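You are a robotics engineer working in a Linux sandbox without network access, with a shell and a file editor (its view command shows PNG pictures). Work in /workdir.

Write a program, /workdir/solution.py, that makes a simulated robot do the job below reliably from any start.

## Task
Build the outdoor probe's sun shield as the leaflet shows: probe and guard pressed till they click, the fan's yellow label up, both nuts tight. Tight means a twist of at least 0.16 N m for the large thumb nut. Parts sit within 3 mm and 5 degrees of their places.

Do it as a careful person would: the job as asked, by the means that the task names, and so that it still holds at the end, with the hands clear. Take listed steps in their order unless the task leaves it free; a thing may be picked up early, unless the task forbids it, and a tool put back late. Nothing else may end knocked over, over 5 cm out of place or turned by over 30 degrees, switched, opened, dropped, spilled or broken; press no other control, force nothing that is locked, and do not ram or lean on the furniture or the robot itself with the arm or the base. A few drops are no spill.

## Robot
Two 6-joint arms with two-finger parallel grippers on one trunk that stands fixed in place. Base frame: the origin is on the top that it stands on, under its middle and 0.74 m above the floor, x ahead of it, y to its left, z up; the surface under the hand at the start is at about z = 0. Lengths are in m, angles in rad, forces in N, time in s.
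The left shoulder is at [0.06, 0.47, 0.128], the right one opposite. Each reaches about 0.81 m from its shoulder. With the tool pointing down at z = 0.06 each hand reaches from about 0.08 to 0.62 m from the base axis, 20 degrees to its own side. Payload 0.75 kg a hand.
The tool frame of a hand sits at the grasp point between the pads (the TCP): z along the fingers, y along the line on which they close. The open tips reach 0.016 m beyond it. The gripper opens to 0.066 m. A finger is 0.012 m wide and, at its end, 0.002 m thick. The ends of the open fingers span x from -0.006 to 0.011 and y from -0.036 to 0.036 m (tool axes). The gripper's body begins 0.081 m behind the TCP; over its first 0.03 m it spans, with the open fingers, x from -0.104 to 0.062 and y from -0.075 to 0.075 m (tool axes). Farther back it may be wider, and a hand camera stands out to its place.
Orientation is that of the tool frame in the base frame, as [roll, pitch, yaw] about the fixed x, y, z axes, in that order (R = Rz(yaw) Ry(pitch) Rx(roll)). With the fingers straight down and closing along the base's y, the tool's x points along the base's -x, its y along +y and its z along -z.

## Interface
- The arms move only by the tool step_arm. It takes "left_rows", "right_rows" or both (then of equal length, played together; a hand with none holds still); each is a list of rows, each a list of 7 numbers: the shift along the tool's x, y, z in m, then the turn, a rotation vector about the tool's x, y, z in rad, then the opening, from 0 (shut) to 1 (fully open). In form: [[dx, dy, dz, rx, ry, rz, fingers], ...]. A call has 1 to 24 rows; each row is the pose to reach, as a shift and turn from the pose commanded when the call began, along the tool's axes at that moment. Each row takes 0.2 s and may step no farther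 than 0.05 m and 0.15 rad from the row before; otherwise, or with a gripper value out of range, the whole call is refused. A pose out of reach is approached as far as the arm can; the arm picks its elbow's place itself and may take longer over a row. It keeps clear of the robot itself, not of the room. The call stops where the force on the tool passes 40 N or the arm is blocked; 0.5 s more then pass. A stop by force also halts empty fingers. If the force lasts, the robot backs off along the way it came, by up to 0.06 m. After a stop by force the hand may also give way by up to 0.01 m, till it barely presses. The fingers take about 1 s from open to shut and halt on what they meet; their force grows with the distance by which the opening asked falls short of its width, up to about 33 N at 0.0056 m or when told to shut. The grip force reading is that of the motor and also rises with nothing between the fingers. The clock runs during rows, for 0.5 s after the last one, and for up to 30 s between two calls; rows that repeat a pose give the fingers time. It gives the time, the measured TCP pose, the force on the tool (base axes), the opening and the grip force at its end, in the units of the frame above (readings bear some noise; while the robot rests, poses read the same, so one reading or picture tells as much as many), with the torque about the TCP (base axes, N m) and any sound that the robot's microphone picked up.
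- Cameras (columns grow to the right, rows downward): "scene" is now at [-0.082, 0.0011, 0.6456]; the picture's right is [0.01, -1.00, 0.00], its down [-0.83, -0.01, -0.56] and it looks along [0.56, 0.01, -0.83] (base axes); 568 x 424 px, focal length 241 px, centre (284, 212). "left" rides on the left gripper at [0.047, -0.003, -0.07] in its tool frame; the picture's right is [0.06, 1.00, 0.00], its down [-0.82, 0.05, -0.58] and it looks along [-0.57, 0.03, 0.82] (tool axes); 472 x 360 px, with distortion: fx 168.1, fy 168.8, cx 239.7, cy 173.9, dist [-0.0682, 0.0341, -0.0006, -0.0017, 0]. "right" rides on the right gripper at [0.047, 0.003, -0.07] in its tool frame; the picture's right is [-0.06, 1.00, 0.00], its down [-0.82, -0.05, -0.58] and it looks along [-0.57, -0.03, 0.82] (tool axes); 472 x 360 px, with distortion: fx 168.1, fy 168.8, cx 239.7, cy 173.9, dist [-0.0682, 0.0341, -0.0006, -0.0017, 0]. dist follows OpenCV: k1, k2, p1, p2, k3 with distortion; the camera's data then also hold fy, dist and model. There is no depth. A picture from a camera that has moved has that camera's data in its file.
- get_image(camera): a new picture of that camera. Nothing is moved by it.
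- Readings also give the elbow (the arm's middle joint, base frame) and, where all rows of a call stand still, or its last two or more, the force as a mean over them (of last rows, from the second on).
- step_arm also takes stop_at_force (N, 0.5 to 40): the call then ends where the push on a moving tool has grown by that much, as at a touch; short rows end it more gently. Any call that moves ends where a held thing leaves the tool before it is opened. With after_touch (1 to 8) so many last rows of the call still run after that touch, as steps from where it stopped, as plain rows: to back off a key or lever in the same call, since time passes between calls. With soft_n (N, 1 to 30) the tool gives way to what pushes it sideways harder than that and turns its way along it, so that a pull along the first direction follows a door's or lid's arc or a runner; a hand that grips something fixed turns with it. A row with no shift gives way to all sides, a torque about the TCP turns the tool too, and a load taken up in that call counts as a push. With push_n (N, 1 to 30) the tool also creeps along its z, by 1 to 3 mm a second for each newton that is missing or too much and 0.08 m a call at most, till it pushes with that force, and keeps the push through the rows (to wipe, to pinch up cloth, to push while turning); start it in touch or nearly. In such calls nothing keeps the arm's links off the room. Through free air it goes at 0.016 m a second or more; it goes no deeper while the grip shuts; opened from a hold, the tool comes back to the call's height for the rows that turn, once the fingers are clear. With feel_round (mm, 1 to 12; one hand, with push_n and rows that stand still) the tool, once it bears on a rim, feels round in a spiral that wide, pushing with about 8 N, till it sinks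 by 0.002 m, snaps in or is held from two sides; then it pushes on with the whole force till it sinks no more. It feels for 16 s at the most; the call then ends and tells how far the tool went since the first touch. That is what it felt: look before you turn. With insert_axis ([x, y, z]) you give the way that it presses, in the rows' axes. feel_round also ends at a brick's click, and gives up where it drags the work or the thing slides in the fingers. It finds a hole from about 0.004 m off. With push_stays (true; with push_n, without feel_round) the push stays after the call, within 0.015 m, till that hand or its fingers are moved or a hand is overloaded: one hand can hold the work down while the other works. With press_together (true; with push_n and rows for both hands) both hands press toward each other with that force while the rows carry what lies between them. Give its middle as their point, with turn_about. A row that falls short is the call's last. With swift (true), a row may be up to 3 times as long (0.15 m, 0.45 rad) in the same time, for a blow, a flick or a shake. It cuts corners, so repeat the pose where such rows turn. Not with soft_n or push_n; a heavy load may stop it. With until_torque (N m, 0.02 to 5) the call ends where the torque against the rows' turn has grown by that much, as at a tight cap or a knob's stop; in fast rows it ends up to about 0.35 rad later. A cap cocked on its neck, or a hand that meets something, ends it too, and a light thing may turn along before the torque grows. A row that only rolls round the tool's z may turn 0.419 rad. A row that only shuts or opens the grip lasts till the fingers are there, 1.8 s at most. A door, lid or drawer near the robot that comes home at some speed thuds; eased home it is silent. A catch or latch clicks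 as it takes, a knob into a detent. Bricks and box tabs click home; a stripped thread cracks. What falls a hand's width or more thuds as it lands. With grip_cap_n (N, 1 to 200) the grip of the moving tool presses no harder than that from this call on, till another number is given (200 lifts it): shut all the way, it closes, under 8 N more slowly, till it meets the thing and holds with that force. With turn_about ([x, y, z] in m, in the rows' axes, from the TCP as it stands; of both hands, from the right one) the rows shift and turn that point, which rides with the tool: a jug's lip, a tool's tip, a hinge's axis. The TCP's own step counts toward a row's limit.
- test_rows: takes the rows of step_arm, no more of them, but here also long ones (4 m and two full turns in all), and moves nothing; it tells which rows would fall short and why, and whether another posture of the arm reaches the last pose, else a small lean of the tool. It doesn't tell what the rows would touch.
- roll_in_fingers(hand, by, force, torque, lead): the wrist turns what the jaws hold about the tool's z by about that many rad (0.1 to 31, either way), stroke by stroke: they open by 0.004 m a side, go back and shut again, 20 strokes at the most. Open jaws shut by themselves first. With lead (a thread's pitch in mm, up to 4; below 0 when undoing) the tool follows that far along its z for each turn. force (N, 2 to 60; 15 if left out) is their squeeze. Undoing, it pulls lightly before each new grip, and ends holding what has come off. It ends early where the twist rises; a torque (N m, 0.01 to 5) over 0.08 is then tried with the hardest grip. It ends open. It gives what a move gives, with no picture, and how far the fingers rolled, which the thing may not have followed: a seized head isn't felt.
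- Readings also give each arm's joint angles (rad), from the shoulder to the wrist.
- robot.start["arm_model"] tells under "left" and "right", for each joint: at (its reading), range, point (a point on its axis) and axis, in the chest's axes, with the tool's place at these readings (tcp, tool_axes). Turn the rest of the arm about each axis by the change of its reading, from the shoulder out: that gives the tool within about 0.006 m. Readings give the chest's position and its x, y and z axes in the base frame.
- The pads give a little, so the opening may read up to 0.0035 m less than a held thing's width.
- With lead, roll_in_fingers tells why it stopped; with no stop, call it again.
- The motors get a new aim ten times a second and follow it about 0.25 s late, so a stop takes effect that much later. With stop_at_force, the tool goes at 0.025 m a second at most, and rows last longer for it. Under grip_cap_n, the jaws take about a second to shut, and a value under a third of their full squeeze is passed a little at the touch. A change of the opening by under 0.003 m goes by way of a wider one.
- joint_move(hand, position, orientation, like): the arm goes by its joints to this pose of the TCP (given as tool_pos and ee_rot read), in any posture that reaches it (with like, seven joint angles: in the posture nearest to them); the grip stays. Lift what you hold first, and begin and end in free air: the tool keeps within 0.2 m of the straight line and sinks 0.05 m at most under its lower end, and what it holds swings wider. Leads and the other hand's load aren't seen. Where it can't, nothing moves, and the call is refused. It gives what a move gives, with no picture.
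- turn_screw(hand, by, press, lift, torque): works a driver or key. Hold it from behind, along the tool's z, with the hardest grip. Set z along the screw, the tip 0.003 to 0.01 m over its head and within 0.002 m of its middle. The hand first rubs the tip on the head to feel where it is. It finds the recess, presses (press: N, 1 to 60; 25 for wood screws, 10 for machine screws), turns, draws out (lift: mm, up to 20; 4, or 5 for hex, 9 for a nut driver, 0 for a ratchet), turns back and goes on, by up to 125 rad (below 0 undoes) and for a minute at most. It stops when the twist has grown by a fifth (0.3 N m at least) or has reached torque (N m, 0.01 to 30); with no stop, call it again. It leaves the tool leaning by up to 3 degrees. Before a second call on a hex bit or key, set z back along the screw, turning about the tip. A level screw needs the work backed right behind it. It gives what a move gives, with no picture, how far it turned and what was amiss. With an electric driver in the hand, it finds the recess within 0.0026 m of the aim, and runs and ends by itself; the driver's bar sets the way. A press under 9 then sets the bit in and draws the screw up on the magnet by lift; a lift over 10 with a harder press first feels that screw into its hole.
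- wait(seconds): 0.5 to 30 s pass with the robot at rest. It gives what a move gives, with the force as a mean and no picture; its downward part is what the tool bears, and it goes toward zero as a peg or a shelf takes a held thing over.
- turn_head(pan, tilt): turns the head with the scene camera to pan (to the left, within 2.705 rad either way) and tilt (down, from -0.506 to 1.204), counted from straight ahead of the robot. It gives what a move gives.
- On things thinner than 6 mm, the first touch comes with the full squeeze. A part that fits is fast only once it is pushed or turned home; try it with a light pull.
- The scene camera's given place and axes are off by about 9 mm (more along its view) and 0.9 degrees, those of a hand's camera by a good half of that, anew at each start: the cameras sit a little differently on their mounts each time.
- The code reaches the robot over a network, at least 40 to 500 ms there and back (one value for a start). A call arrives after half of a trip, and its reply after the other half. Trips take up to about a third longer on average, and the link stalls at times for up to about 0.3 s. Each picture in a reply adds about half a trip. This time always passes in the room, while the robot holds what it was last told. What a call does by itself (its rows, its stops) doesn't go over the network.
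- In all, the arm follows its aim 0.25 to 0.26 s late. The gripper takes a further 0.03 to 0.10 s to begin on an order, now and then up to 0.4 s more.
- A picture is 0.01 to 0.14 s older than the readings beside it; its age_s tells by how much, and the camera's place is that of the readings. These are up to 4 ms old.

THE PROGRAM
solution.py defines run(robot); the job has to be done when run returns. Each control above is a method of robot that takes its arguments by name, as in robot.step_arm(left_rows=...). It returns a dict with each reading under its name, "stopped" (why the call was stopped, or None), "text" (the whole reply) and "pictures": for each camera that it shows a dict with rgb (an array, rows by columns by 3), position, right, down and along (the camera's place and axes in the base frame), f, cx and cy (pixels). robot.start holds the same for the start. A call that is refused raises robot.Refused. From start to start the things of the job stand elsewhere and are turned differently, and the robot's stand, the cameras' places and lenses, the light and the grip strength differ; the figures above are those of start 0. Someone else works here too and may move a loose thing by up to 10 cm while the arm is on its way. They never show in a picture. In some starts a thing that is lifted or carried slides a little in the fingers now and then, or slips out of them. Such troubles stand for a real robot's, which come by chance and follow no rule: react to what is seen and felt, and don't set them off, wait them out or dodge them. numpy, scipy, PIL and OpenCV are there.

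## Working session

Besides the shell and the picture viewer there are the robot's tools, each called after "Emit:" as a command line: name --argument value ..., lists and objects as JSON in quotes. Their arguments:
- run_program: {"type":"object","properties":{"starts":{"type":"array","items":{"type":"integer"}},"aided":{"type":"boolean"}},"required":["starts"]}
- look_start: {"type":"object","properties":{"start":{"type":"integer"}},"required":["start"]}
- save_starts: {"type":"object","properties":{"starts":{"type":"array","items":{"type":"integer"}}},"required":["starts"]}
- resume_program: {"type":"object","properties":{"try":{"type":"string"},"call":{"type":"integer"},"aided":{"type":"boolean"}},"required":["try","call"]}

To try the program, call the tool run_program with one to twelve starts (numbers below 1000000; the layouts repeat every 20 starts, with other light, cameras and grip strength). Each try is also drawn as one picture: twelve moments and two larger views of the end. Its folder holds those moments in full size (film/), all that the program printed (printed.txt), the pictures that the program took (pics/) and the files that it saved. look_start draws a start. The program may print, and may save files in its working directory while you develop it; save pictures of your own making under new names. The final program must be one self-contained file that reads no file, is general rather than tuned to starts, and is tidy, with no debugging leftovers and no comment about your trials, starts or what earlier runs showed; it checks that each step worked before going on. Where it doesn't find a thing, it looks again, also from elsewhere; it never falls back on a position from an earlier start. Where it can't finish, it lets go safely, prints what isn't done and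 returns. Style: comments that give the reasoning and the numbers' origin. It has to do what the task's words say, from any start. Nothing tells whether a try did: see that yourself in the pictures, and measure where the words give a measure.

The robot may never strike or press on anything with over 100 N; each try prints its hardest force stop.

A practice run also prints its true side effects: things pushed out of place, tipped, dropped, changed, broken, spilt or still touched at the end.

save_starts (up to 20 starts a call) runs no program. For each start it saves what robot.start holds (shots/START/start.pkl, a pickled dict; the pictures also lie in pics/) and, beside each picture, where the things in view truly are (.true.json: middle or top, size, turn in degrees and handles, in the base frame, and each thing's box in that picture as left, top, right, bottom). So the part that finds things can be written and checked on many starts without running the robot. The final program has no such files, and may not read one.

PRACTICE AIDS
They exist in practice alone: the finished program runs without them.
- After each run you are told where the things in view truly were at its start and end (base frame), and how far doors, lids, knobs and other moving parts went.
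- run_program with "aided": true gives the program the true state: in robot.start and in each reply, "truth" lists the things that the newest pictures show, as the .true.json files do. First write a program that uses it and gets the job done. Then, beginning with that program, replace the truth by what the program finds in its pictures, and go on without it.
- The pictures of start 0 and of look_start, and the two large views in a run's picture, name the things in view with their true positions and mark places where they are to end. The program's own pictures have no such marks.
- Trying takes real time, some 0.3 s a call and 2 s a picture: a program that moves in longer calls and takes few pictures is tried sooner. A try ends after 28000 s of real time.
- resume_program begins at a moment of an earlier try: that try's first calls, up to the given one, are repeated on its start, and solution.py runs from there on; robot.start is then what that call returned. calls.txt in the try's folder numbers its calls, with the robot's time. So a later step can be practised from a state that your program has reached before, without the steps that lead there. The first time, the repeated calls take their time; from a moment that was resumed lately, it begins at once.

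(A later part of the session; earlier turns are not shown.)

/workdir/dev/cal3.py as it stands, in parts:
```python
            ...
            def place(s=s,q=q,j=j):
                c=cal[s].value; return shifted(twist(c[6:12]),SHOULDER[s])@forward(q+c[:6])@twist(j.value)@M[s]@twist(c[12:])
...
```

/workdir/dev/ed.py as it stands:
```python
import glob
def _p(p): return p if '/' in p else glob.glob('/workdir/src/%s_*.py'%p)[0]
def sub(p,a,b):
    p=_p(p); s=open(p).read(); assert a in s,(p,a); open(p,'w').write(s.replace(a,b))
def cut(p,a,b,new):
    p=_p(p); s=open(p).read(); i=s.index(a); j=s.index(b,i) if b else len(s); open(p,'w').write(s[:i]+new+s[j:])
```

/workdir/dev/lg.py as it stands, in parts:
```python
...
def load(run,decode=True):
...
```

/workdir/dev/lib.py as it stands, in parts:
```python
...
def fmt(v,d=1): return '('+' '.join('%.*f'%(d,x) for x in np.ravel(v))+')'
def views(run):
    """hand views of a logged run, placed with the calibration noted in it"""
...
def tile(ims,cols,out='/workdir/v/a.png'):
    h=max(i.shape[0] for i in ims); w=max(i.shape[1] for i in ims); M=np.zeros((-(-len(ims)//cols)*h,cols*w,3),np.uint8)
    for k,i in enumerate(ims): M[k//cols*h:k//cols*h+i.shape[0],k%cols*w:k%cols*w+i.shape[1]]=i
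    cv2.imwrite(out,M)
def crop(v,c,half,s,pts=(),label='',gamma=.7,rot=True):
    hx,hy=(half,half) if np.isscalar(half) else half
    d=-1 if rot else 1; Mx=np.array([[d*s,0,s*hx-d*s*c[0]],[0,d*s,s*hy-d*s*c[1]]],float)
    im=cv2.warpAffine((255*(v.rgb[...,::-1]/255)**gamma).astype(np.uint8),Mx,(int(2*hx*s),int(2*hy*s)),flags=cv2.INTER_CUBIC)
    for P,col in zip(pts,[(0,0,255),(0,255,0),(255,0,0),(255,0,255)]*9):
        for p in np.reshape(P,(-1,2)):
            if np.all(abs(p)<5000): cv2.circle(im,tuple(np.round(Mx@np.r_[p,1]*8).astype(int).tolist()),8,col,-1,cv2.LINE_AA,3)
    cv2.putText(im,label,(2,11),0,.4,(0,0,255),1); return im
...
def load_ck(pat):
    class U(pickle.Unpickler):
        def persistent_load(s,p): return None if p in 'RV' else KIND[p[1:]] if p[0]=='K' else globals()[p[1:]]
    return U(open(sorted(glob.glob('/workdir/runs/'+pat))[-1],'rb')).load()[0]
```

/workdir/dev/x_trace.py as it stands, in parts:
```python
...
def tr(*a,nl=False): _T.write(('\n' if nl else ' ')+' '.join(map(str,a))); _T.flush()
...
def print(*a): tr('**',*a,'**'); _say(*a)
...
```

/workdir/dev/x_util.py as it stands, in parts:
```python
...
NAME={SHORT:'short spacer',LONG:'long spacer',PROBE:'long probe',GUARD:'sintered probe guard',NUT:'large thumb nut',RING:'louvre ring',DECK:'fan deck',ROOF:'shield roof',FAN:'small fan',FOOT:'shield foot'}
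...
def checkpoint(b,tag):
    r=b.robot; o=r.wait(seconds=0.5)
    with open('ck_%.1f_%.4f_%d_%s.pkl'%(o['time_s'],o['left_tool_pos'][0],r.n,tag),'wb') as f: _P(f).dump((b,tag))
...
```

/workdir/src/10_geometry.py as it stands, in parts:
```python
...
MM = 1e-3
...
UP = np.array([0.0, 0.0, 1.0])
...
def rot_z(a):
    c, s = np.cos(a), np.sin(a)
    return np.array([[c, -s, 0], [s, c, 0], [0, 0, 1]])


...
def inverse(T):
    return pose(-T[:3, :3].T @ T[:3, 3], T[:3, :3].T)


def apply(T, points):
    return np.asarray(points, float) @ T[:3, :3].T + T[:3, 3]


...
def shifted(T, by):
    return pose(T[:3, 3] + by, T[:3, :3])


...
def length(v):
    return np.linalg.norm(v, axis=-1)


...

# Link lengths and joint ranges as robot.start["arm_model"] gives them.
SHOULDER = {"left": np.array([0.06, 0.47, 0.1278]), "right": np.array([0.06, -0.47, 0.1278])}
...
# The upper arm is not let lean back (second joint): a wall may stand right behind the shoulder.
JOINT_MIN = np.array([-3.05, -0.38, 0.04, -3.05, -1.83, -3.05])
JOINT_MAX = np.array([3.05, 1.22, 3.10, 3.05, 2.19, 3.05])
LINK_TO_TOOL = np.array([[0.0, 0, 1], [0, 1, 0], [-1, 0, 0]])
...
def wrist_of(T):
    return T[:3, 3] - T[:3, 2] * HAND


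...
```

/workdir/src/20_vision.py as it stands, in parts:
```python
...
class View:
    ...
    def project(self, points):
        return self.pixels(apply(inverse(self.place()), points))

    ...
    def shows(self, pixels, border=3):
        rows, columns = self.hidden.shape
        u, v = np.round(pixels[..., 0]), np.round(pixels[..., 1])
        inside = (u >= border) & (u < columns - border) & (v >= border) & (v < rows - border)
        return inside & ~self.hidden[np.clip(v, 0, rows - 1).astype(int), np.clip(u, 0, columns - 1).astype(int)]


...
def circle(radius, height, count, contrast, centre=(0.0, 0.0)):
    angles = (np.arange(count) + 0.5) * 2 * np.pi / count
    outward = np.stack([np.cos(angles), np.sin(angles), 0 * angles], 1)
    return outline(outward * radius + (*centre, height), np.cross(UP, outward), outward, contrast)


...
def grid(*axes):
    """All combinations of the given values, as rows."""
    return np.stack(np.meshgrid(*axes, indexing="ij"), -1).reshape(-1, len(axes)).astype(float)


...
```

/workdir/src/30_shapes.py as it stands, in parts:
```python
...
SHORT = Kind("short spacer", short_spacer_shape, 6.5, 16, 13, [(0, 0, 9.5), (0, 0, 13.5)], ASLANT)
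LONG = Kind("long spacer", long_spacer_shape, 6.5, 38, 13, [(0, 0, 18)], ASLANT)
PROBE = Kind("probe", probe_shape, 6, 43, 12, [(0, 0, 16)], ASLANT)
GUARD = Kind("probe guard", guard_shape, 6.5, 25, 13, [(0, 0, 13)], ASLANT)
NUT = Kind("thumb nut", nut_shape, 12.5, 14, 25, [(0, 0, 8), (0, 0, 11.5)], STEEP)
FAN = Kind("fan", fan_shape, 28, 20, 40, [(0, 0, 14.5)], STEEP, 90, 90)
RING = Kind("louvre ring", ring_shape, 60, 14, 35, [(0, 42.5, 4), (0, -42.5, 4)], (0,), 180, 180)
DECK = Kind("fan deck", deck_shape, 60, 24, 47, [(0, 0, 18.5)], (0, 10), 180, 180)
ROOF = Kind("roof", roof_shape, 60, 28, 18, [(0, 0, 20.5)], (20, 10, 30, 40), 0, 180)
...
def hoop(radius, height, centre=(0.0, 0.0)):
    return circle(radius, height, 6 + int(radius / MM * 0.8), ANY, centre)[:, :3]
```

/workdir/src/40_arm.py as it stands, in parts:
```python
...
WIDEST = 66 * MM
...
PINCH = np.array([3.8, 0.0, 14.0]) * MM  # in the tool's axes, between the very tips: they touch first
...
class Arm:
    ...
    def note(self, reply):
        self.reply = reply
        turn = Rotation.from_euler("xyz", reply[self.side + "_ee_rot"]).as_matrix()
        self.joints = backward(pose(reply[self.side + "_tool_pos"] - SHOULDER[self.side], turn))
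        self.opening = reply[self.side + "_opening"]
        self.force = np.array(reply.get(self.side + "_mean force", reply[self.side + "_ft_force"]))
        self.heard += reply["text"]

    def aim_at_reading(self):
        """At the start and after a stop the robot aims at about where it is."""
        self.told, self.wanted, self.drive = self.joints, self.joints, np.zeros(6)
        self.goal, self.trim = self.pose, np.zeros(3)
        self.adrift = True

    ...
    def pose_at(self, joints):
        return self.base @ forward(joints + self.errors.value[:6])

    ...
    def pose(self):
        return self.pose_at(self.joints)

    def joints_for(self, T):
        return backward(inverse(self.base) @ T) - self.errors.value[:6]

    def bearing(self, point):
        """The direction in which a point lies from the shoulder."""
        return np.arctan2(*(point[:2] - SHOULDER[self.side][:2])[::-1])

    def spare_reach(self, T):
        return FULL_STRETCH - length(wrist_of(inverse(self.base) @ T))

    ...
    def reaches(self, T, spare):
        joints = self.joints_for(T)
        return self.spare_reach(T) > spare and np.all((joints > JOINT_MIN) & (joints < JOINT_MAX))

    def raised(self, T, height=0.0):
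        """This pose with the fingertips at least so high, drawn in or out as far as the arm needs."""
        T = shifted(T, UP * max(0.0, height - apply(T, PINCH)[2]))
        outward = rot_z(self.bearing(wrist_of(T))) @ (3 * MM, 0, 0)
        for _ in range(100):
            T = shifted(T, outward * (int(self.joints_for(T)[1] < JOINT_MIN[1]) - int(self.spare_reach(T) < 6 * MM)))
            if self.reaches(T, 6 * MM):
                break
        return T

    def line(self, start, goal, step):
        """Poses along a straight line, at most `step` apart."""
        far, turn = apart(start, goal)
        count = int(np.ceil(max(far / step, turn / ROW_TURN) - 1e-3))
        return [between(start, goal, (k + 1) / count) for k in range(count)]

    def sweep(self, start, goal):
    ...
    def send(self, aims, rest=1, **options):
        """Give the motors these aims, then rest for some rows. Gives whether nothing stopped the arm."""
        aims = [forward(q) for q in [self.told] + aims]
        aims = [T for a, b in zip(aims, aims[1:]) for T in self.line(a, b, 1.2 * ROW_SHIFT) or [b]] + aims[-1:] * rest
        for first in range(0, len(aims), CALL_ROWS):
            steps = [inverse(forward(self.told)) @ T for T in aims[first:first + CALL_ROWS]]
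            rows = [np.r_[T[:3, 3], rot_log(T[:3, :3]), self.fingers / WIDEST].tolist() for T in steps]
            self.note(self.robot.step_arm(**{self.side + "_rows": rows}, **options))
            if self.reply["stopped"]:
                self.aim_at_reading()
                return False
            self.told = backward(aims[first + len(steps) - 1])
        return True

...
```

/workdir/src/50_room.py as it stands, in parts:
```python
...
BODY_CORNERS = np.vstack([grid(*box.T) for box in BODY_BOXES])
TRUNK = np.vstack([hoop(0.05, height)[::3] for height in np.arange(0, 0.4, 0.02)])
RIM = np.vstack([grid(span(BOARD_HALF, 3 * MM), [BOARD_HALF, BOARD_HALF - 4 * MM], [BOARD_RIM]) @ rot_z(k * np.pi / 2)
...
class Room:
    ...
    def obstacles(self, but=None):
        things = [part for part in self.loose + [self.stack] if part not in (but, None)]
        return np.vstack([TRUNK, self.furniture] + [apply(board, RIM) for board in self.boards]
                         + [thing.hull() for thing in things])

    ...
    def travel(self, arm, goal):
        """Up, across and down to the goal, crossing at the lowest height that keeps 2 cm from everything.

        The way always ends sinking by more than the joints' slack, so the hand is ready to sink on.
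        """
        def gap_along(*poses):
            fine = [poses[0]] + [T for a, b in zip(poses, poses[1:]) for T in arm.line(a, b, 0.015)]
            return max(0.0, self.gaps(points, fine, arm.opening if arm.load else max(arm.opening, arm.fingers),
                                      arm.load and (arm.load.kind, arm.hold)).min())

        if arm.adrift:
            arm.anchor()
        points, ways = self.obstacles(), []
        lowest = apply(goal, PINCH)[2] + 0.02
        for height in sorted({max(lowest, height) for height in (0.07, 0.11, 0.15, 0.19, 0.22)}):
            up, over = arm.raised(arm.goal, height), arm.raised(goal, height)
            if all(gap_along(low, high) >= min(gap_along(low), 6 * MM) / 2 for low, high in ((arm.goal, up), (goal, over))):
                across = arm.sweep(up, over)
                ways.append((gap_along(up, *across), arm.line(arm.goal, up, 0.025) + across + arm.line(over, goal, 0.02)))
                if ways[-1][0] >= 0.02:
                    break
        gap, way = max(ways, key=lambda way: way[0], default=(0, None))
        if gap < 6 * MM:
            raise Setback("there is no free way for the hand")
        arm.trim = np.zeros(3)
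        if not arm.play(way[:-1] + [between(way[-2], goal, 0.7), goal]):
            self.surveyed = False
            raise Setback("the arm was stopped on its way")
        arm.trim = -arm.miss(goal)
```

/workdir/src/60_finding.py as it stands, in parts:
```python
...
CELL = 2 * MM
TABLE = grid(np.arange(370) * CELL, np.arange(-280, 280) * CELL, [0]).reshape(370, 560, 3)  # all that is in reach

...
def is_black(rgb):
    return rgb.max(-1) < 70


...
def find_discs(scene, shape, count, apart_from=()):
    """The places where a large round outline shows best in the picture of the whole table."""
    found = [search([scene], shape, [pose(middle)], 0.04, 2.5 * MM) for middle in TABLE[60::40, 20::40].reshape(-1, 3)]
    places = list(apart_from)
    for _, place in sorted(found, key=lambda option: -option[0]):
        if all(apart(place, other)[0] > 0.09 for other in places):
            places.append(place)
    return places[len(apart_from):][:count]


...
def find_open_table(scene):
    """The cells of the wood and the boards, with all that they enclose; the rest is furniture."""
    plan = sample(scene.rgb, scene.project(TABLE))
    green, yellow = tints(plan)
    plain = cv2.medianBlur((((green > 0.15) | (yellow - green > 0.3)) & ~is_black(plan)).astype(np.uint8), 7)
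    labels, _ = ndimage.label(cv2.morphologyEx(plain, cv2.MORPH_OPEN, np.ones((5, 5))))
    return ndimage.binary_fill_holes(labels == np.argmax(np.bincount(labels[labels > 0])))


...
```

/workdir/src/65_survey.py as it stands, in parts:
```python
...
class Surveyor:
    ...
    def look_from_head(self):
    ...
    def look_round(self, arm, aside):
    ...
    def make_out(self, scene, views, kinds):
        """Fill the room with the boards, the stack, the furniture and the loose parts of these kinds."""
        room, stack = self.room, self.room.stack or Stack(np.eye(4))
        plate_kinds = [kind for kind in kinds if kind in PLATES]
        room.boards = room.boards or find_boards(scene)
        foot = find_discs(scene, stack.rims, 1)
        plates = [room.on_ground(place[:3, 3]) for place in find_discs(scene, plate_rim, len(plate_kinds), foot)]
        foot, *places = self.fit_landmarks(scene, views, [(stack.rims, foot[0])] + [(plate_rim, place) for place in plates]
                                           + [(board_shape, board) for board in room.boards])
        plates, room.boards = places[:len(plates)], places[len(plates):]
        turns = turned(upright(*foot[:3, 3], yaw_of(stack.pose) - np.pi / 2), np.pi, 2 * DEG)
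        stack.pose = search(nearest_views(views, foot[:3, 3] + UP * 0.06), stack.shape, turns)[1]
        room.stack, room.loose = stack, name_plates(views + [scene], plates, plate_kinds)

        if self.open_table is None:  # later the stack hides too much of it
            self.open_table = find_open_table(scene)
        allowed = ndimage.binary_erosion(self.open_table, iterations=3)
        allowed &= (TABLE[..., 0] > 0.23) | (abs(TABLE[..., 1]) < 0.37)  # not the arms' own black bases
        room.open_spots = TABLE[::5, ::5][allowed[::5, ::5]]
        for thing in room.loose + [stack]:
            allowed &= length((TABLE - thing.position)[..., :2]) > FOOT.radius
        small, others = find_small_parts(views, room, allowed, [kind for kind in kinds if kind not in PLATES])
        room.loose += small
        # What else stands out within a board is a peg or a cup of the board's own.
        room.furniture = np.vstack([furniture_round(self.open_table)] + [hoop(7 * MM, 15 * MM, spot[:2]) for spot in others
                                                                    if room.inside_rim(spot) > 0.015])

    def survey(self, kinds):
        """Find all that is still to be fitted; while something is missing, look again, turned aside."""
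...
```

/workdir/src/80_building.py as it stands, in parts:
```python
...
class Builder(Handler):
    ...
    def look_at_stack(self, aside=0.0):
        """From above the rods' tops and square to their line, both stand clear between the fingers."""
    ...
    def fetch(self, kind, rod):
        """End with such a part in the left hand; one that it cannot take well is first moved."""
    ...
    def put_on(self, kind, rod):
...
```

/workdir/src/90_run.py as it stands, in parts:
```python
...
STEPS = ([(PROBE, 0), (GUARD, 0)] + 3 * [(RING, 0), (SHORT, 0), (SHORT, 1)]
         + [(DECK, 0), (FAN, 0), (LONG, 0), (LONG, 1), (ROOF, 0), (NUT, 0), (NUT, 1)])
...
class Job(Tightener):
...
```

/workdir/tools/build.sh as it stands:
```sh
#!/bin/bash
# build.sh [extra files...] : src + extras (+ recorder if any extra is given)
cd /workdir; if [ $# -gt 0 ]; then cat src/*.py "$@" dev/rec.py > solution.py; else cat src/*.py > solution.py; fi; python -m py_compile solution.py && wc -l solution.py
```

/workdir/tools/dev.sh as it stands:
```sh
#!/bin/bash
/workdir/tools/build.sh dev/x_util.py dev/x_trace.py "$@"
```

View /workdir/v/a.png

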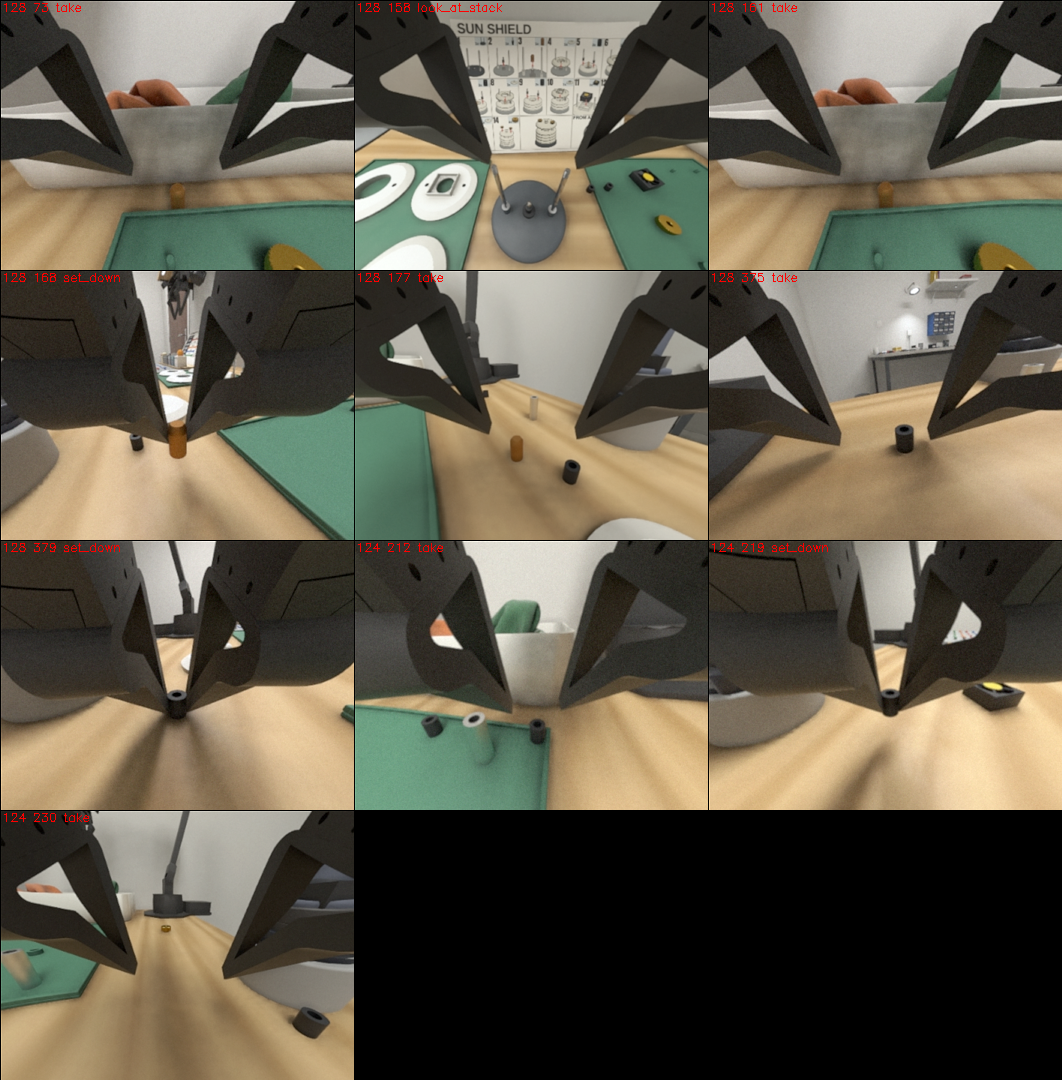

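```bash
cd /workdir; export OMP_NUM_THREADS=1; cat > /tmp/a.py <<'E'
exec(open('/workdir/dev/lib.py').read())
b=load_ck('028_start124/ck_*_586_10.pkl'); room=b.room
print([(p.kind.name,fmt(p.position*1e3,0)) for p in room.loose], fmt(room.stack.position*1e3,0))
L=lg.load('028_start124'); sc=[o['pictures']['scene']['rgb'] for n,k,o in L if n=='get_image' and k['camera']=='scene']
im=np.zeros((370,560,3),np.uint8); im[b.open_table]=90
def px(p): return (int(round(559-(p[1]/CELL+280))),int(round(369-p[0]/CELL)))
im=im[::-1,::-1].copy()
for p in room.obstacles(): cv2.circle(im,px(p),0,(0,int(min(255,80+p[2]*1500)),255),-1)
tile([sc[-1][...,::-1],im],2)
E
python /tmp/a.py
```

```text
[('fan deck', '(412 325 5)'), ('roof', '(431 -80 5)'), ('fan', '(217 127 0)'), ('short spacer', '(38 60 0)'), ('thumb nut', '(106 -207 0)'), ('thumb nut', '(488 104 0)'), ('long spacer', '(271 -260 5)'), ('long spacer', '(270 -28 5)')] (361 103 0)
```

View /workdir/v/a.png

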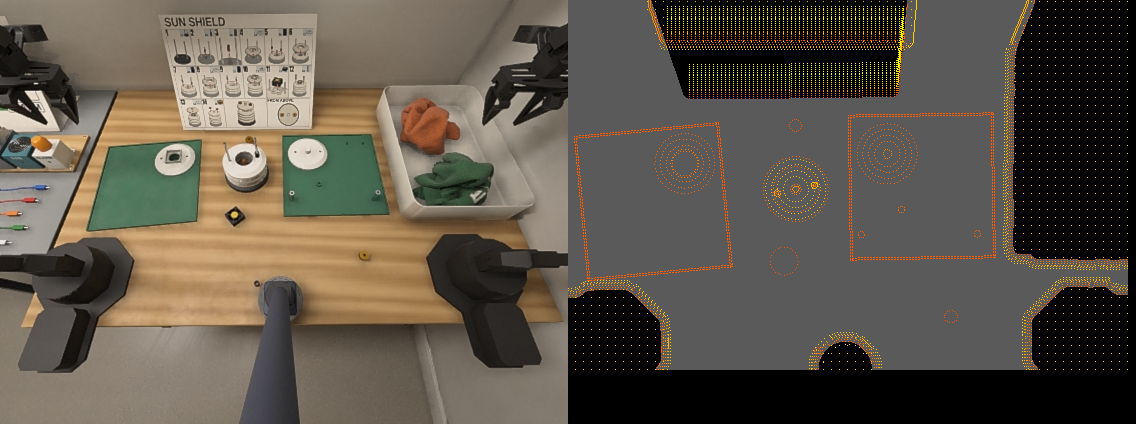

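View /workdir/runs/028_start123/film.png

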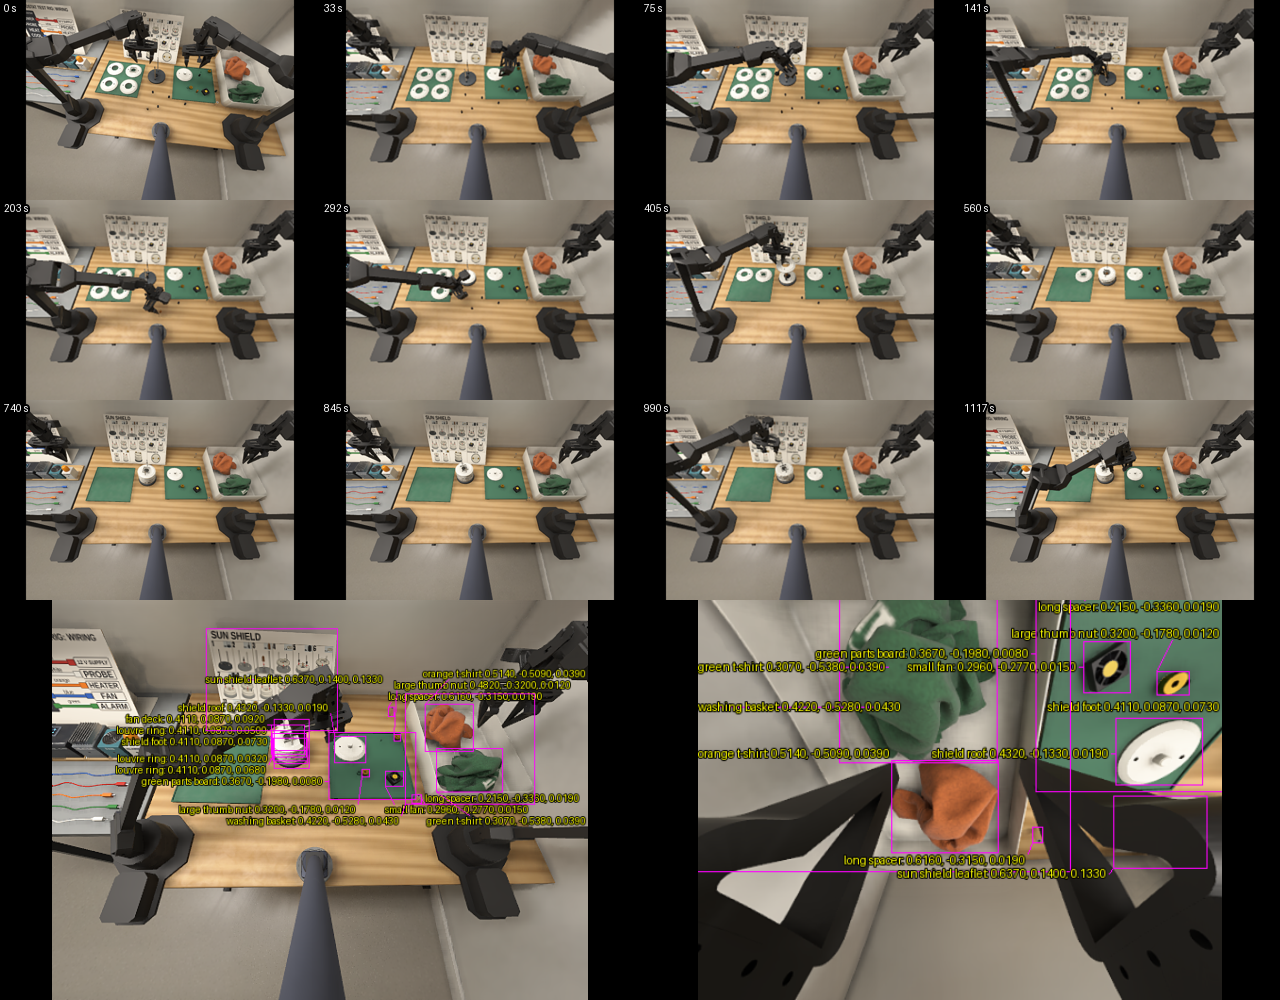

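```bash
cd /workdir; export OMP_NUM_THREADS=1; cat > /tmp/a.py <<'E'
exec(open('/workdir/dev/lib.py').read())
V=views('028_start124'); ims=[]
c=np.array([0,0,0.03])
S=sorted([v for v in V if v.n<300 and apply(inverse(v.place()),c)[2]>0.04 and v.shows(v.project(c),12)],key=lambda v:length(v.place()[:3,3]-c))
for v in S[:6]:
    ims.append(crop(v,v.project(c),(100,80),2,[v.project(hoop(0.055,0)),v.project(hoop(0.052,0.022)),v.project(np.vstack([hoop(0.035,h) for h in (0.03,0.1)]))],'%d'%v.n,gamma=.8,rot=False))
tile(ims,3)
E
python /tmp/a.py
```

```text
(no output)
```

View /workdir/v/a.png

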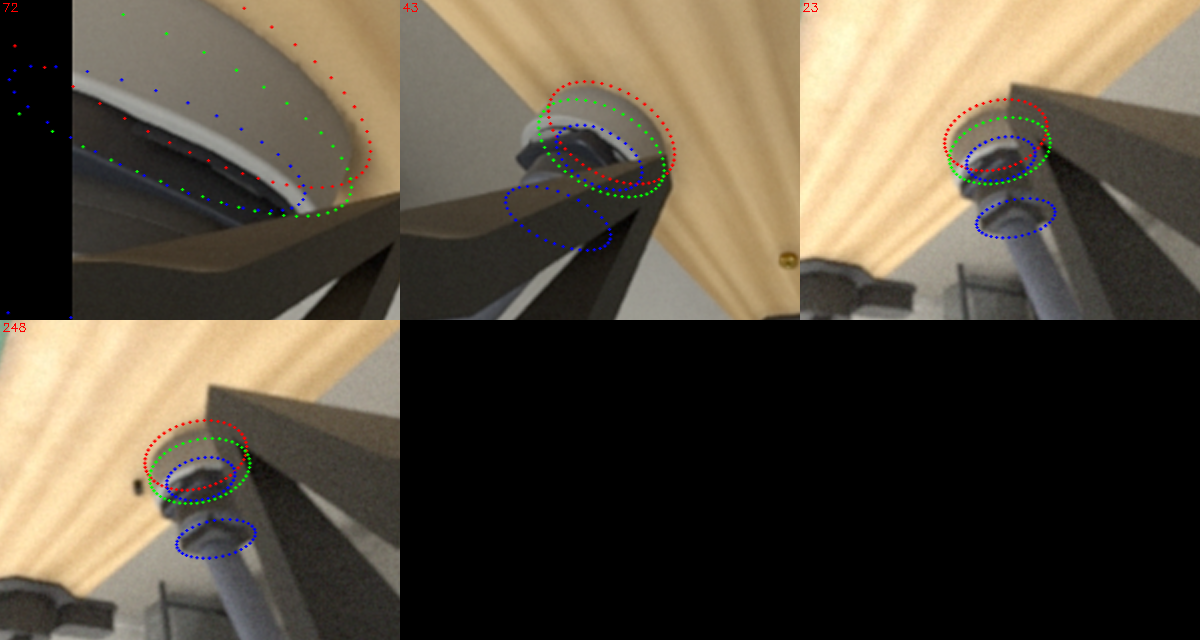

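```bash
cd /workdir; export OMP_NUM_THREADS=1; cp -r src dev/src_028; python - <<'E'
exec(open('dev/ed.py').read())
sub('10','JOINT_MAX = np.array([3.05, 1.22, 3.10, 3.05, 2.19, 3.05])','JOINT_MAX = np.array([3.0, 1.19, 3.0, 3.0, 2.14, 3.0])')
sub('10','JOINT_MIN = np.array([-3.05, -0.38, 0.04, -3.05, -1.83, -3.05])','JOINT_MIN = np.array([-3.0, -0.38, 0.07, -3.0, 0.15, -3.0])')
sub('10','# Link lengths and joint ranges as robot.start["arm_model"] gives them.','# Link lengths and, less a margin, joint ranges as robot.start["arm_model"] gives them.')
cut('40','    def raised(self','    def line(','''    def raised(self, T, height=0.0):
        """This pose with the fingertips at least so high, drawn in, out or round as far as the arm needs."""
        outward = rot_z(self.bearing(wrist_of(T))) @ (3 * MM, 0, 0)
        for _ in range(150):
            joints, missing = self.joints_for(T), height - apply(T, PINCH)[2]
            if self.spare_reach(T) <= 6 * MM or joints[1] <= JOINT_MIN[1]:
                T = shifted(T, outward if joints[1] <= JOINT_MIN[1] else -outward)
            elif not self.reaches(T, 6 * MM):
                T = self.pose_at(np.clip(joints, JOINT_MIN + 0.01, JOINT_MAX - 0.01))
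            elif missing > 0.1 * MM:
                T = shifted(T, UP * min(missing, 0.03))
            else:
                break
        return T

''')
sub('40','''            if self.reply["stopped"]:
                self.aim_at_reading()
                return False
            self.told = backward''','''            if self.reply["stopped"] or "out of reach" in self.reply["text"]:
                self.aim_at_reading()
                return False
            self.told = backward''')
sub('50','TRUNK = np.vstack([hoop(0.05, height)[::3] for height in np.arange(0, 0.4, 0.02)])',
 'TRUNK = np.vstack([hoop(np.interp(height, (0.05, 0.13), (0.052, 0.028)), height) for height in np.arange(0.005, 0.4, 0.015)])')
sub('50','if all(gap_along(low, high) >= min(gap_along(low), 6 * MM) / 2 for low, high in ((arm.goal, up), (goal, over))):',
 'if all(gap_along(low, high) > 0 or gap_along(low) < MM for low, high in ((arm.goal, up), (goal, over))):')
sub('60','TABLE = grid(np.arange(370) * CELL, np.arange(-280, 280) * CELL, [0]).reshape(370, 560, 3)','TABLE = grid(np.arange(-15, 370) * CELL, np.arange(-280, 280) * CELL, [0]).reshape(385, 560, 3)')
sub('60','TABLE[60::40, 20::40]','TABLE[35::40, 20::40]')
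sub('60','''    plain = cv2.medianBlur((((green > 0.15) | (yellow - green > 0.3)) & ~is_black(plan)).astype(np.uint8), 7)
''','''    plain = ((green > 0.15) | (yellow - green > 0.3)) & ~is_black(plan) | (length(TABLE) < 0.085)  # the trunk is known
    plain = cv2.medianBlur(plain.astype(np.uint8), 7)
''')
sub('65','''  # not the arms' own black bases
''','''  # not the arms' own black bases
        allowed &= length(TABLE) > 0.056  # nor the trunk's
''')
E
cat > dev/x_drop.py <<'E'

# experiment: let parts fall out at a random row of their carry
import random
class Dropped(Exception): pass
def run(robot):
    global JOB
    b=JOB=Job(robot); b.survey([k for k,_ in STEPS]); b.look_at_stack(); checkpoint(b,'a')
    rnd=random.Random(int(robot.start['left_tool_pos'][0]*1e4)); plain=robot.step_arm; state={}
    def step_arm(**kw):
        s='left' if 'left_rows' in kw else 'right'; a=getattr(b,s); rows=kw[s+'_rows']
        if a.load and len(rows)>5:
            k=min(state['row'],len(rows)-1) if len(rows)<24 else state['row']
            if k<len(rows):
                rows=[r[:6]+[r[6] if i<k-1 else (a.load.kind.width+5*MM)/WIDEST] for i,r in enumerate(rows[:k+2])]
                a.note(plain(**{s+'_rows':rows})); a.aim_at_reading(); a.fingers=WIDEST; state['k']=k; raise Dropped
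            state['row']-=len(rows)
        return plain(**kw)
    robot.step_arm=step_arm
    for kind in (PROBE,GUARD,SHORT,LONG,NUT,FAN,SHORT,NUT,LONG,rnd.choice((DECK,ROOF)),RING):
        state['row']=rnd.randint(5,27); tr(kind.name,nl=True)
        try: b.fetch(kind,0); b.put_on(kind,0)
        except Dropped:
            a=b.left if b.left.load else b.right; p=apply(a.pose@a.hold,UP*kind.height/2); a.load=None
            before=[t['centre'] for t in robot.truth if t['name']==NAME[kind]]
            b.look_from_head(); known=[q.position for q in b.room.loose if q.kind is kind]+state.setdefault(kind,[])
            c=[t for t in robot.truth if t['name']==NAME[kind] and all(length((t['centre']-k)[:2])>.008 for k in known)]
            tr('DROP',a.side[0],state['k'],fmt(p*1e3,0),'->',[(fmt((t['centre']-p*(1,1,0))*1e3,0),t['tilt'],'s%.0f'%(length((t['centre']-b.room.stack.position)[:2])*1e3)) for t in c])
            state[kind]+=[np.array(t['centre']) for t in c]
        except Setback as e: print(e); break
    robot.step_arm=plain; checkpoint(b,'b')
    b.look_from_head(); b.look_round(b.right,0); b.look_round(b.left,0); b.look_at_stack()
E
tools/dev.sh dev/x_drop.py
```

```text
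1958 solution.py
```

Emit:
run_program --starts '[140,141,142,144,145,146]' --aided true

```text
start 140: the program ran to its end; ended at 392 s after 193 calls; force stops 0; side effects: none; picture: runs/029_start140/film.png
truly, at the start (base frame, m): shield foot middle [0.367, 0.107, 0.073], turned -90.0 degrees; louvre ring middle [0.269, 0.362, 0.012], turned 20.0 degrees; short spacer middle [0.4, -0.283, 0.013], turned 159.0 degrees; short spacer middle [0.276, -0.041, 0.013], turned -76.0 degrees; louvre ring middle [0.231, 0.134, 0.007], turned 90.0 degrees; short spacer middle [0.34, -0.149, 0.013], turned -76.0 degrees; short spacer middle [0.163, 0.02, 0.008], turned 165.0 degrees; louvre ring middle [0.409, 0.444, 0.012], turned -85.0 degrees; short spacer middle [0.422, 0.004, 0.008], turned -77.0 degrees; fan deck middle [0.421, 0.304, 0.017], turned -85.0 degrees; small fan middle [0.485, 0.095, 0.01], turned 47.0 degrees; shield roof middle [0.432, -0.083, 0.019], turned -90.0 degrees; long spacer middle [0.37, -0.304, 0.019], turned 140.0 degrees; long spacer middle [0.373, -0.187, 0.024], turned 149.0 degrees; long probe middle [0.178, -0.209, 0.022], turned -161.0 degrees; sintered probe guard middle [0.234, 0.224, 0.018], turned 169.0 degrees
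truly, at the end (base frame, m): shield foot middle [0.367, 0.107, 0.073], turned -90.0 degrees; louvre ring middle [0.269, 0.362, 0.012], turned 20.0 degrees; short spacer middle [0.4, -0.283, 0.013], turned 159.0 degrees; short spacer middle [0.327, 0.02, 0.028], turned -37.0 degrees; louvre ring middle [0.231, 0.134, 0.007], turned 90.0 degrees; short spacer middle [0.34, -0.149, 0.013], turned -76.0 degrees; short spacer middle [0.084, -0.008, 0.006], turned 61.0 degrees; louvre ring middle [0.409, 0.444, 0.012], turned -85.0 degrees; short spacer middle [0.422, 0.004, 0.008], turned -77.0 degrees; short spacer middle [0.458, -0.261, 0.013], turned -53.0 degrees; fan deck middle [0.421, 0.304, 0.017], turned -85.0 degrees; small fan middle [0.332, 0.024, 0.01], turned -114.0 degrees; shield roof middle [0.432, -0.083, 0.019], turned -90.0 degrees; long spacer middle [0.37, -0.304, 0.019], turned 140.0 degrees; long spacer middle [0.143, 0.001, 0.019], turned -21.0 degrees; long probe middle [0.367, 0.107, 0.042], turned -80.0 degrees
no long spacer is found that a hand can take
real 581 s cpu 39 s

start 141: the program ran to its end; ended at 489 s after 206 calls; force stops 0; side effects: none; picture: runs/029_start141/film.png
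truly, at the start (base frame, m): shield foot middle [0.395, 0.092, 0.073], turned -86.0 degrees; louvre ring middle [0.259, 0.424, 0.012], turned -79.0 degrees; short spacer middle [0.215, 0.129, 0.008], turned 70.0 degrees; short spacer middle [0.246, 0.05, 0.008], turned 151.0 degrees; louvre ring middle [0.285, 0.286, 0.012], turned -79.0 degrees; short spacer middle [0.415, -0.193, 0.013], turned -56.0 degrees; short spacer middle [0.519, -0.231, 0.008], turned -14.0 degrees; louvre ring middle [0.396, 0.45, 0.012], turned -79.0 degrees; short spacer middle [0.299, -0.266, 0.013], turned -88.0 degrees; short spacer middle [0.19, 0.093, 0.008], turned 36.0 degrees; fan deck middle [0.422, 0.313, 0.017], turned -79.0 degrees; small fan middle [0.114, -0.119, 0.01], turned -65.0 degrees; shield roof middle [0.423, -0.098, 0.019], turned -176.0 degrees; long spacer middle [0.1, -0.199, 0.019], turned -34.0 degrees; long spacer middle [0.563, -0.188, 0.019], turned -119.0 degrees; long probe middle [0.34, -0.012, 0.027], turned 118.0 degrees
truly, at the end (base frame, m): shield foot middle [0.395, 0.092, 0.073], turned -86.0 degrees; louvre ring middle [0.453, 0.227, 0.017], turned -100.0 degrees; short spacer middle [0.375, 0.214, 0.006], turned -147.0 degrees; louvre ring middle [0.285, 0.286, 0.012], turned -79.0 degrees; short spacer middle [0.415, -0.191, 0.013], turned -56.0 degrees; short spacer middle [0.519, -0.231, 0.008], turned -14.0 degrees; louvre ring middle [0.396, 0.45, 0.012], turned -79.0 degrees; short spacer middle [0.299, -0.264, 0.013], turned -88.0 degrees; fan deck middle [0.417, 0.306, 0.017], turned -81.0 degrees; small fan middle [0.171, -0.013, 0.01], turned -90.0 degrees; shield roof middle [0.423, -0.096, 0.019], turned -176.0 degrees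; long spacer middle [0.105, -0.19, 0.019], turned -11.0 degrees; long spacer middle [0.455, -0.091, 0.038], turned -100.0 degrees; long probe middle [0.34, -0.01, 0.027], turned 145.0 degrees; sintered probe guard middle [0.29, 0.094, 0.006], turned 70.0 degrees; large thumb nut middle [0.32, -0.203, 0.012], turned 120.0 degrees
real 627 s cpu 38 s

start 142: the program ran to its end; ended at 411 s after 196 calls; force stops 0; side effects: none; picture: runs/029_start142/film.png
truly, at the start (base frame, m): shield foot middle [0.369, 0.101, 0.073], turned -90.0 degrees; louvre ring middle [0.287, 0.422, 0.012], turned -95.0 degrees; short spacer middle [0.652, -0.189, 0.008], turned -149.0 degrees; louvre ring middle [0.261, 0.274, 0.012], turned -172.0 degrees; short spacer middle [0.134, -0.235, 0.008], turned 150.0 degrees; short spacer middle [0.436, -0.245, 0.013], turned 24.0 degrees; louvre ring middle [0.426, 0.41, 0.012], turned -95.0 degrees; short spacer middle [0.197, 0.027, 0.008], turned -54.0 degrees; short spacer middle [0.252, 0.068, 0.008], turned 150.0 degrees; fan deck middle [0.413, 0.27, 0.017], turned -95.0 degrees; small fan middle [0.108, -0.167, 0.01], turned 88.0 degrees; shield roof middle [0.432, -0.083, 0.019], turned -90.0 degrees; long spacer middle [0.326, -0.078, 0.024], turned -10.0 degrees; long spacer middle [0.293, -0.169, 0.024], turned -150.0 degrees; long probe middle [0.498, 0.134, 0.022], turned 146.0 degrees; sintered probe guard middle [0.166, -0.042, 0.013], turned -89.0 degrees
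truly, at the end (base frame, m): shield foot middle [0.361, 0.09, 0.073], turned -75.0 degrees; louvre ring middle [0.287, 0.422, 0.012], turned -95.0 degrees; short spacer middle [0.077, 0.019, 0.006], turned -79.0 degrees; louvre ring middle [0.261, 0.274, 0.012], turned -172.0 degrees; short spacer middle [0.134, -0.235, 0.008], turned 150.0 degrees; short spacer middle [0.436, -0.245, 0.013], turned 24.0 degrees; louvre ring middle [0.426, 0.41, 0.012], turned -95.0 degrees; short spacer middle [0.197, 0.027, 0.008], turned -54.0 degrees; fan deck middle [0.413, 0.27, 0.017], turned -95.0 degrees; small fan middle [0.121, -0.02, 0.01], turned 89.0 degrees; shield roof middle [0.39, -0.125, 0.019], turned -91.0 degrees; long spacer middle [0.371, 0.053, 0.055], turned 21.0 degrees; long spacer middle [0.479, 0.056, 0.006], turned -111.0 degrees; long probe middle [0.36, 0.09, 0.047], turned -141.0 degrees; sintered probe guard middle [0.28, 0.011, 0.006], turned -43.0 degrees; large thumb nut middle [0.343, 0.063, 0.023], turned -58.0 degrees
the roof is not where it was
real 610 s cpu 43 s

start 144: the program ran to its end; ended at 371 s after 161 calls; force stops 0; side effects: none; picture: runs/029_start144/film.png
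truly, at the start (base frame, m): shield foot middle [0.362, 0.098, 0.073], turned 101.0 degrees; louvre ring middle [0.263, 0.446, 0.012], turned -85.0 degrees; short spacer middle [0.233, -0.283, 0.013], turned 61.0 degrees; short spacer middle [0.581, -0.189, 0.008], turned 164.0 degrees; louvre ring middle [0.275, 0.307, 0.012], turned -85.0 degrees; short spacer middle [0.266, -0.073, 0.013], turned 139.0 degrees; short spacer middle [0.155, -0.189, 0.008], turned -24.0 degrees; louvre ring middle [0.402, 0.459, 0.012], turned -85.0 degrees; short spacer middle [0.329, -0.272, 0.013], turned -159.0 degrees; short spacer middle [0.663, -0.206, 0.008], turned 135.0 degrees; fan deck middle [0.415, 0.32, 0.017], turned -85.0 degrees; small fan middle [0.219, 0.122, 0.01], turned 40.0 degrees; shield roof middle [0.432, -0.083, 0.019], turned -90.0 degrees; long spacer middle [0.272, -0.028, 0.024], turned 29.0 degrees; long spacer middle [0.269, -0.259, 0.024], turned 133.0 degrees; long probe middle [0.521, -0.148, 0.022], turned -22.0 degrees
truly, at the end (base frame, m): shield foot middle [0.362, 0.098, 0.073], turned 101.0 degrees; louvre ring middle [0.263, 0.446, 0.012], turned -85.0 degrees; short spacer middle [0.233, -0.283, 0.013], turned 61.0 degrees; short spacer middle [0.581, -0.189, 0.008], turned 164.0 degrees; louvre ring middle [0.275, 0.307, 0.012], turned -85.0 degrees; louvre ring middle [0.402, 0.459, 0.012], turned -85.0 degrees; short spacer middle [0.329, -0.272, 0.013], turned -159.0 degrees; fan deck middle [0.415, 0.32, 0.017], turned -85.0 degrees; small fan middle [0.143, 0.011, 0.01], turned -28.0 degrees; shield roof middle [0.432, -0.083, 0.019], turned -90.0 degrees; long spacer middle [0.277, -0.032, 0.011], turned -59.0 degrees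; long spacer middle [0.269, -0.259, 0.024], turned 134.0 degrees; long probe middle [0.118, -0.038, 0.006], turned 156.0 degrees; sintered probe guard middle [0.292, -0.073, 0.011], turned 61.0 degrees; large thumb nut middle [0.488, 0.101, 0.007], turned 145.0 degrees; large thumb nut middle [0.107, -0.209, 0.007], turned -148.0 degrees
the short spacer is not where it was
real 509 s cpu 30 s

start 145: the program ran to its end; ended at 359 s after 172 calls; force stops 0; side effects: none; picture: runs/029_start145/film.png
truly, at the start (base frame, m): shield foot middle [0.378, 0.105, 0.073], turned -89.0 degrees; louvre ring middle [0.262, 0.444, 0.012], turned -83.0 degrees; short spacer middle [0.134, -0.089, 0.008], turned 27.0 degrees; short spacer middle [0.335, -0.021, 0.013], turned 175.0 degrees; louvre ring middle [0.28, 0.305, 0.012], turned -83.0 degrees; short spacer middle [0.152, -0.195, 0.008], turned -132.0 degrees; short spacer middle [0.196, -0.053, 0.008], turned 26.0 degrees; louvre ring middle [0.401, 0.461, 0.012], turned -83.0 degrees; short spacer middle [0.269, 0.193, 0.008], turned -50.0 degrees; short spacer middle [0.5, 0.026, 0.008], turned 2.0 degrees; fan deck middle [0.419, 0.322, 0.017], turned -83.0 degrees; small fan middle [0.42, -0.218, 0.015], turned -94.0 degrees; shield roof middle [0.432, -0.083, 0.019], turned -90.0 degrees; long spacer middle [0.47, 0.107, 0.019], turned 129.0 degrees; long spacer middle [0.281, -0.111, 0.024], turned 34.0 degrees; long probe middle [0.5, 0.072, 0.022], turned -5.0 degrees
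truly, at the end (base frame, m): shield foot middle [0.377, 0.104, 0.073], turned -87.0 degrees; louvre ring middle [0.262, 0.444, 0.012], turned -83.0 degrees; short spacer middle [0.134, -0.089, 0.008], turned 27.0 degrees; short spacer middle [0.335, -0.021, 0.013], turned 175.0 degrees; louvre ring middle [0.28, 0.305, 0.012], turned -83.0 degrees; short spacer middle [0.152, -0.195, 0.008], turned -132.0 degrees; short spacer middle [0.197, -0.054, 0.008], turned 26.0 degrees; louvre ring middle [0.401, 0.461, 0.012], turned -83.0 degrees; short spacer middle [0.268, 0.192, 0.008], turned -25.0 degrees; short spacer middle [0.5, 0.026, 0.008], turned 2.0 degrees; fan deck middle [0.419, 0.322, 0.017], turned -83.0 degrees; small fan middle [0.17, -0.024, 0.01], turned -18.0 degrees; shield roof middle [0.432, -0.083, 0.019], turned -90.0 degrees; long spacer middle [0.379, 0.067, 0.055], turned -151.0 degrees; long spacer middle [0.281, -0.111, 0.024], turned 34.0 degrees; long probe middle [0.492, 0.124, 0.006], turned -52.0 degrees
the fingers do not get hold of the short spacer
real 519 s cpu 36 s

start 146: the program ran to its end; ended at 513 s after 222 calls; force stops 0; side effects: none; picture: runs/029_start146/film.png
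truly, at the start (base frame, m): shield foot middle [0.253, 0.107, 0.073], turned -7.0 degrees; louvre ring middle [0.302, 0.432, 0.012], turned -90.0 degrees; short spacer middle [0.547, -0.165, 0.008], turned -69.0 degrees; louvre ring middle [0.302, 0.292, 0.012], turned -90.0 degrees; short spacer middle [0.253, -0.03, 0.013], turned 143.0 degrees; short spacer middle [0.27, -0.194, 0.013], turned 58.0 degrees; louvre ring middle [0.442, 0.431, 0.012], turned -90.0 degrees; short spacer middle [0.167, -0.281, 0.008], turned -166.0 degrees; fan deck middle [0.442, 0.291, 0.017], turned -90.0 degrees; small fan middle [0.343, -0.218, 0.015], turned 18.0 degrees; shield roof middle [0.432, -0.083, 0.019], turned -90.0 degrees; long spacer middle [0.45, 0.045, 0.019], turned -3.0 degrees; long spacer middle [0.385, -0.279, 0.024], turned -93.0 degrees; long probe middle [0.233, -0.146, 0.027], turned -96.0 degrees; sintered probe guard middle [0.102, -0.086, 0.013], turned -55.0 degrees; large thumb nut middle [0.405, 0.202, 0.007], turned -122.0 degrees
truly, at the end (base frame, m): shield foot middle [0.253, 0.107, 0.073], turned -7.0 degrees; louvre ring middle [0.208, 0.048, 0.021], turned 1.0 degrees; louvre ring middle [0.302, 0.292, 0.012], turned -90.0 degrees; short spacer middle [0.309, 0.059, 0.008], turned -19.0 degrees; short spacer middle [0.27, -0.194, 0.013], turned 58.0 degrees; louvre ring middle [0.442, 0.431, 0.012], turned -90.0 degrees; short spacer middle [0.167, -0.281, 0.008], turned -166.0 degrees; fan deck middle [0.442, 0.291, 0.017], turned -90.0 degrees; small fan middle [0.247, -0.061, 0.017], turned 175.0 degrees; shield roof middle [0.111, -0.109, 0.014], turned -61.0 degrees; long spacer middle [0.447, 0.048, 0.019], turned -13.0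 degrees; long spacer middle [0.161, 0.005, 0.019], turned 18.0 degrees; long probe middle [0.235, -0.168, 0.011], turned -161.0 degrees; sintered probe guard middle [0.243, 0.093, 0.028], turned -15.0 degrees; large thumb nut middle [0.291, 0.102, 0.147], turned -116.0 degrees; large thumb nut middle [0.279, 0.012, 0.012], turned -123.0 degrees
real 668 s cpu 40 s
```

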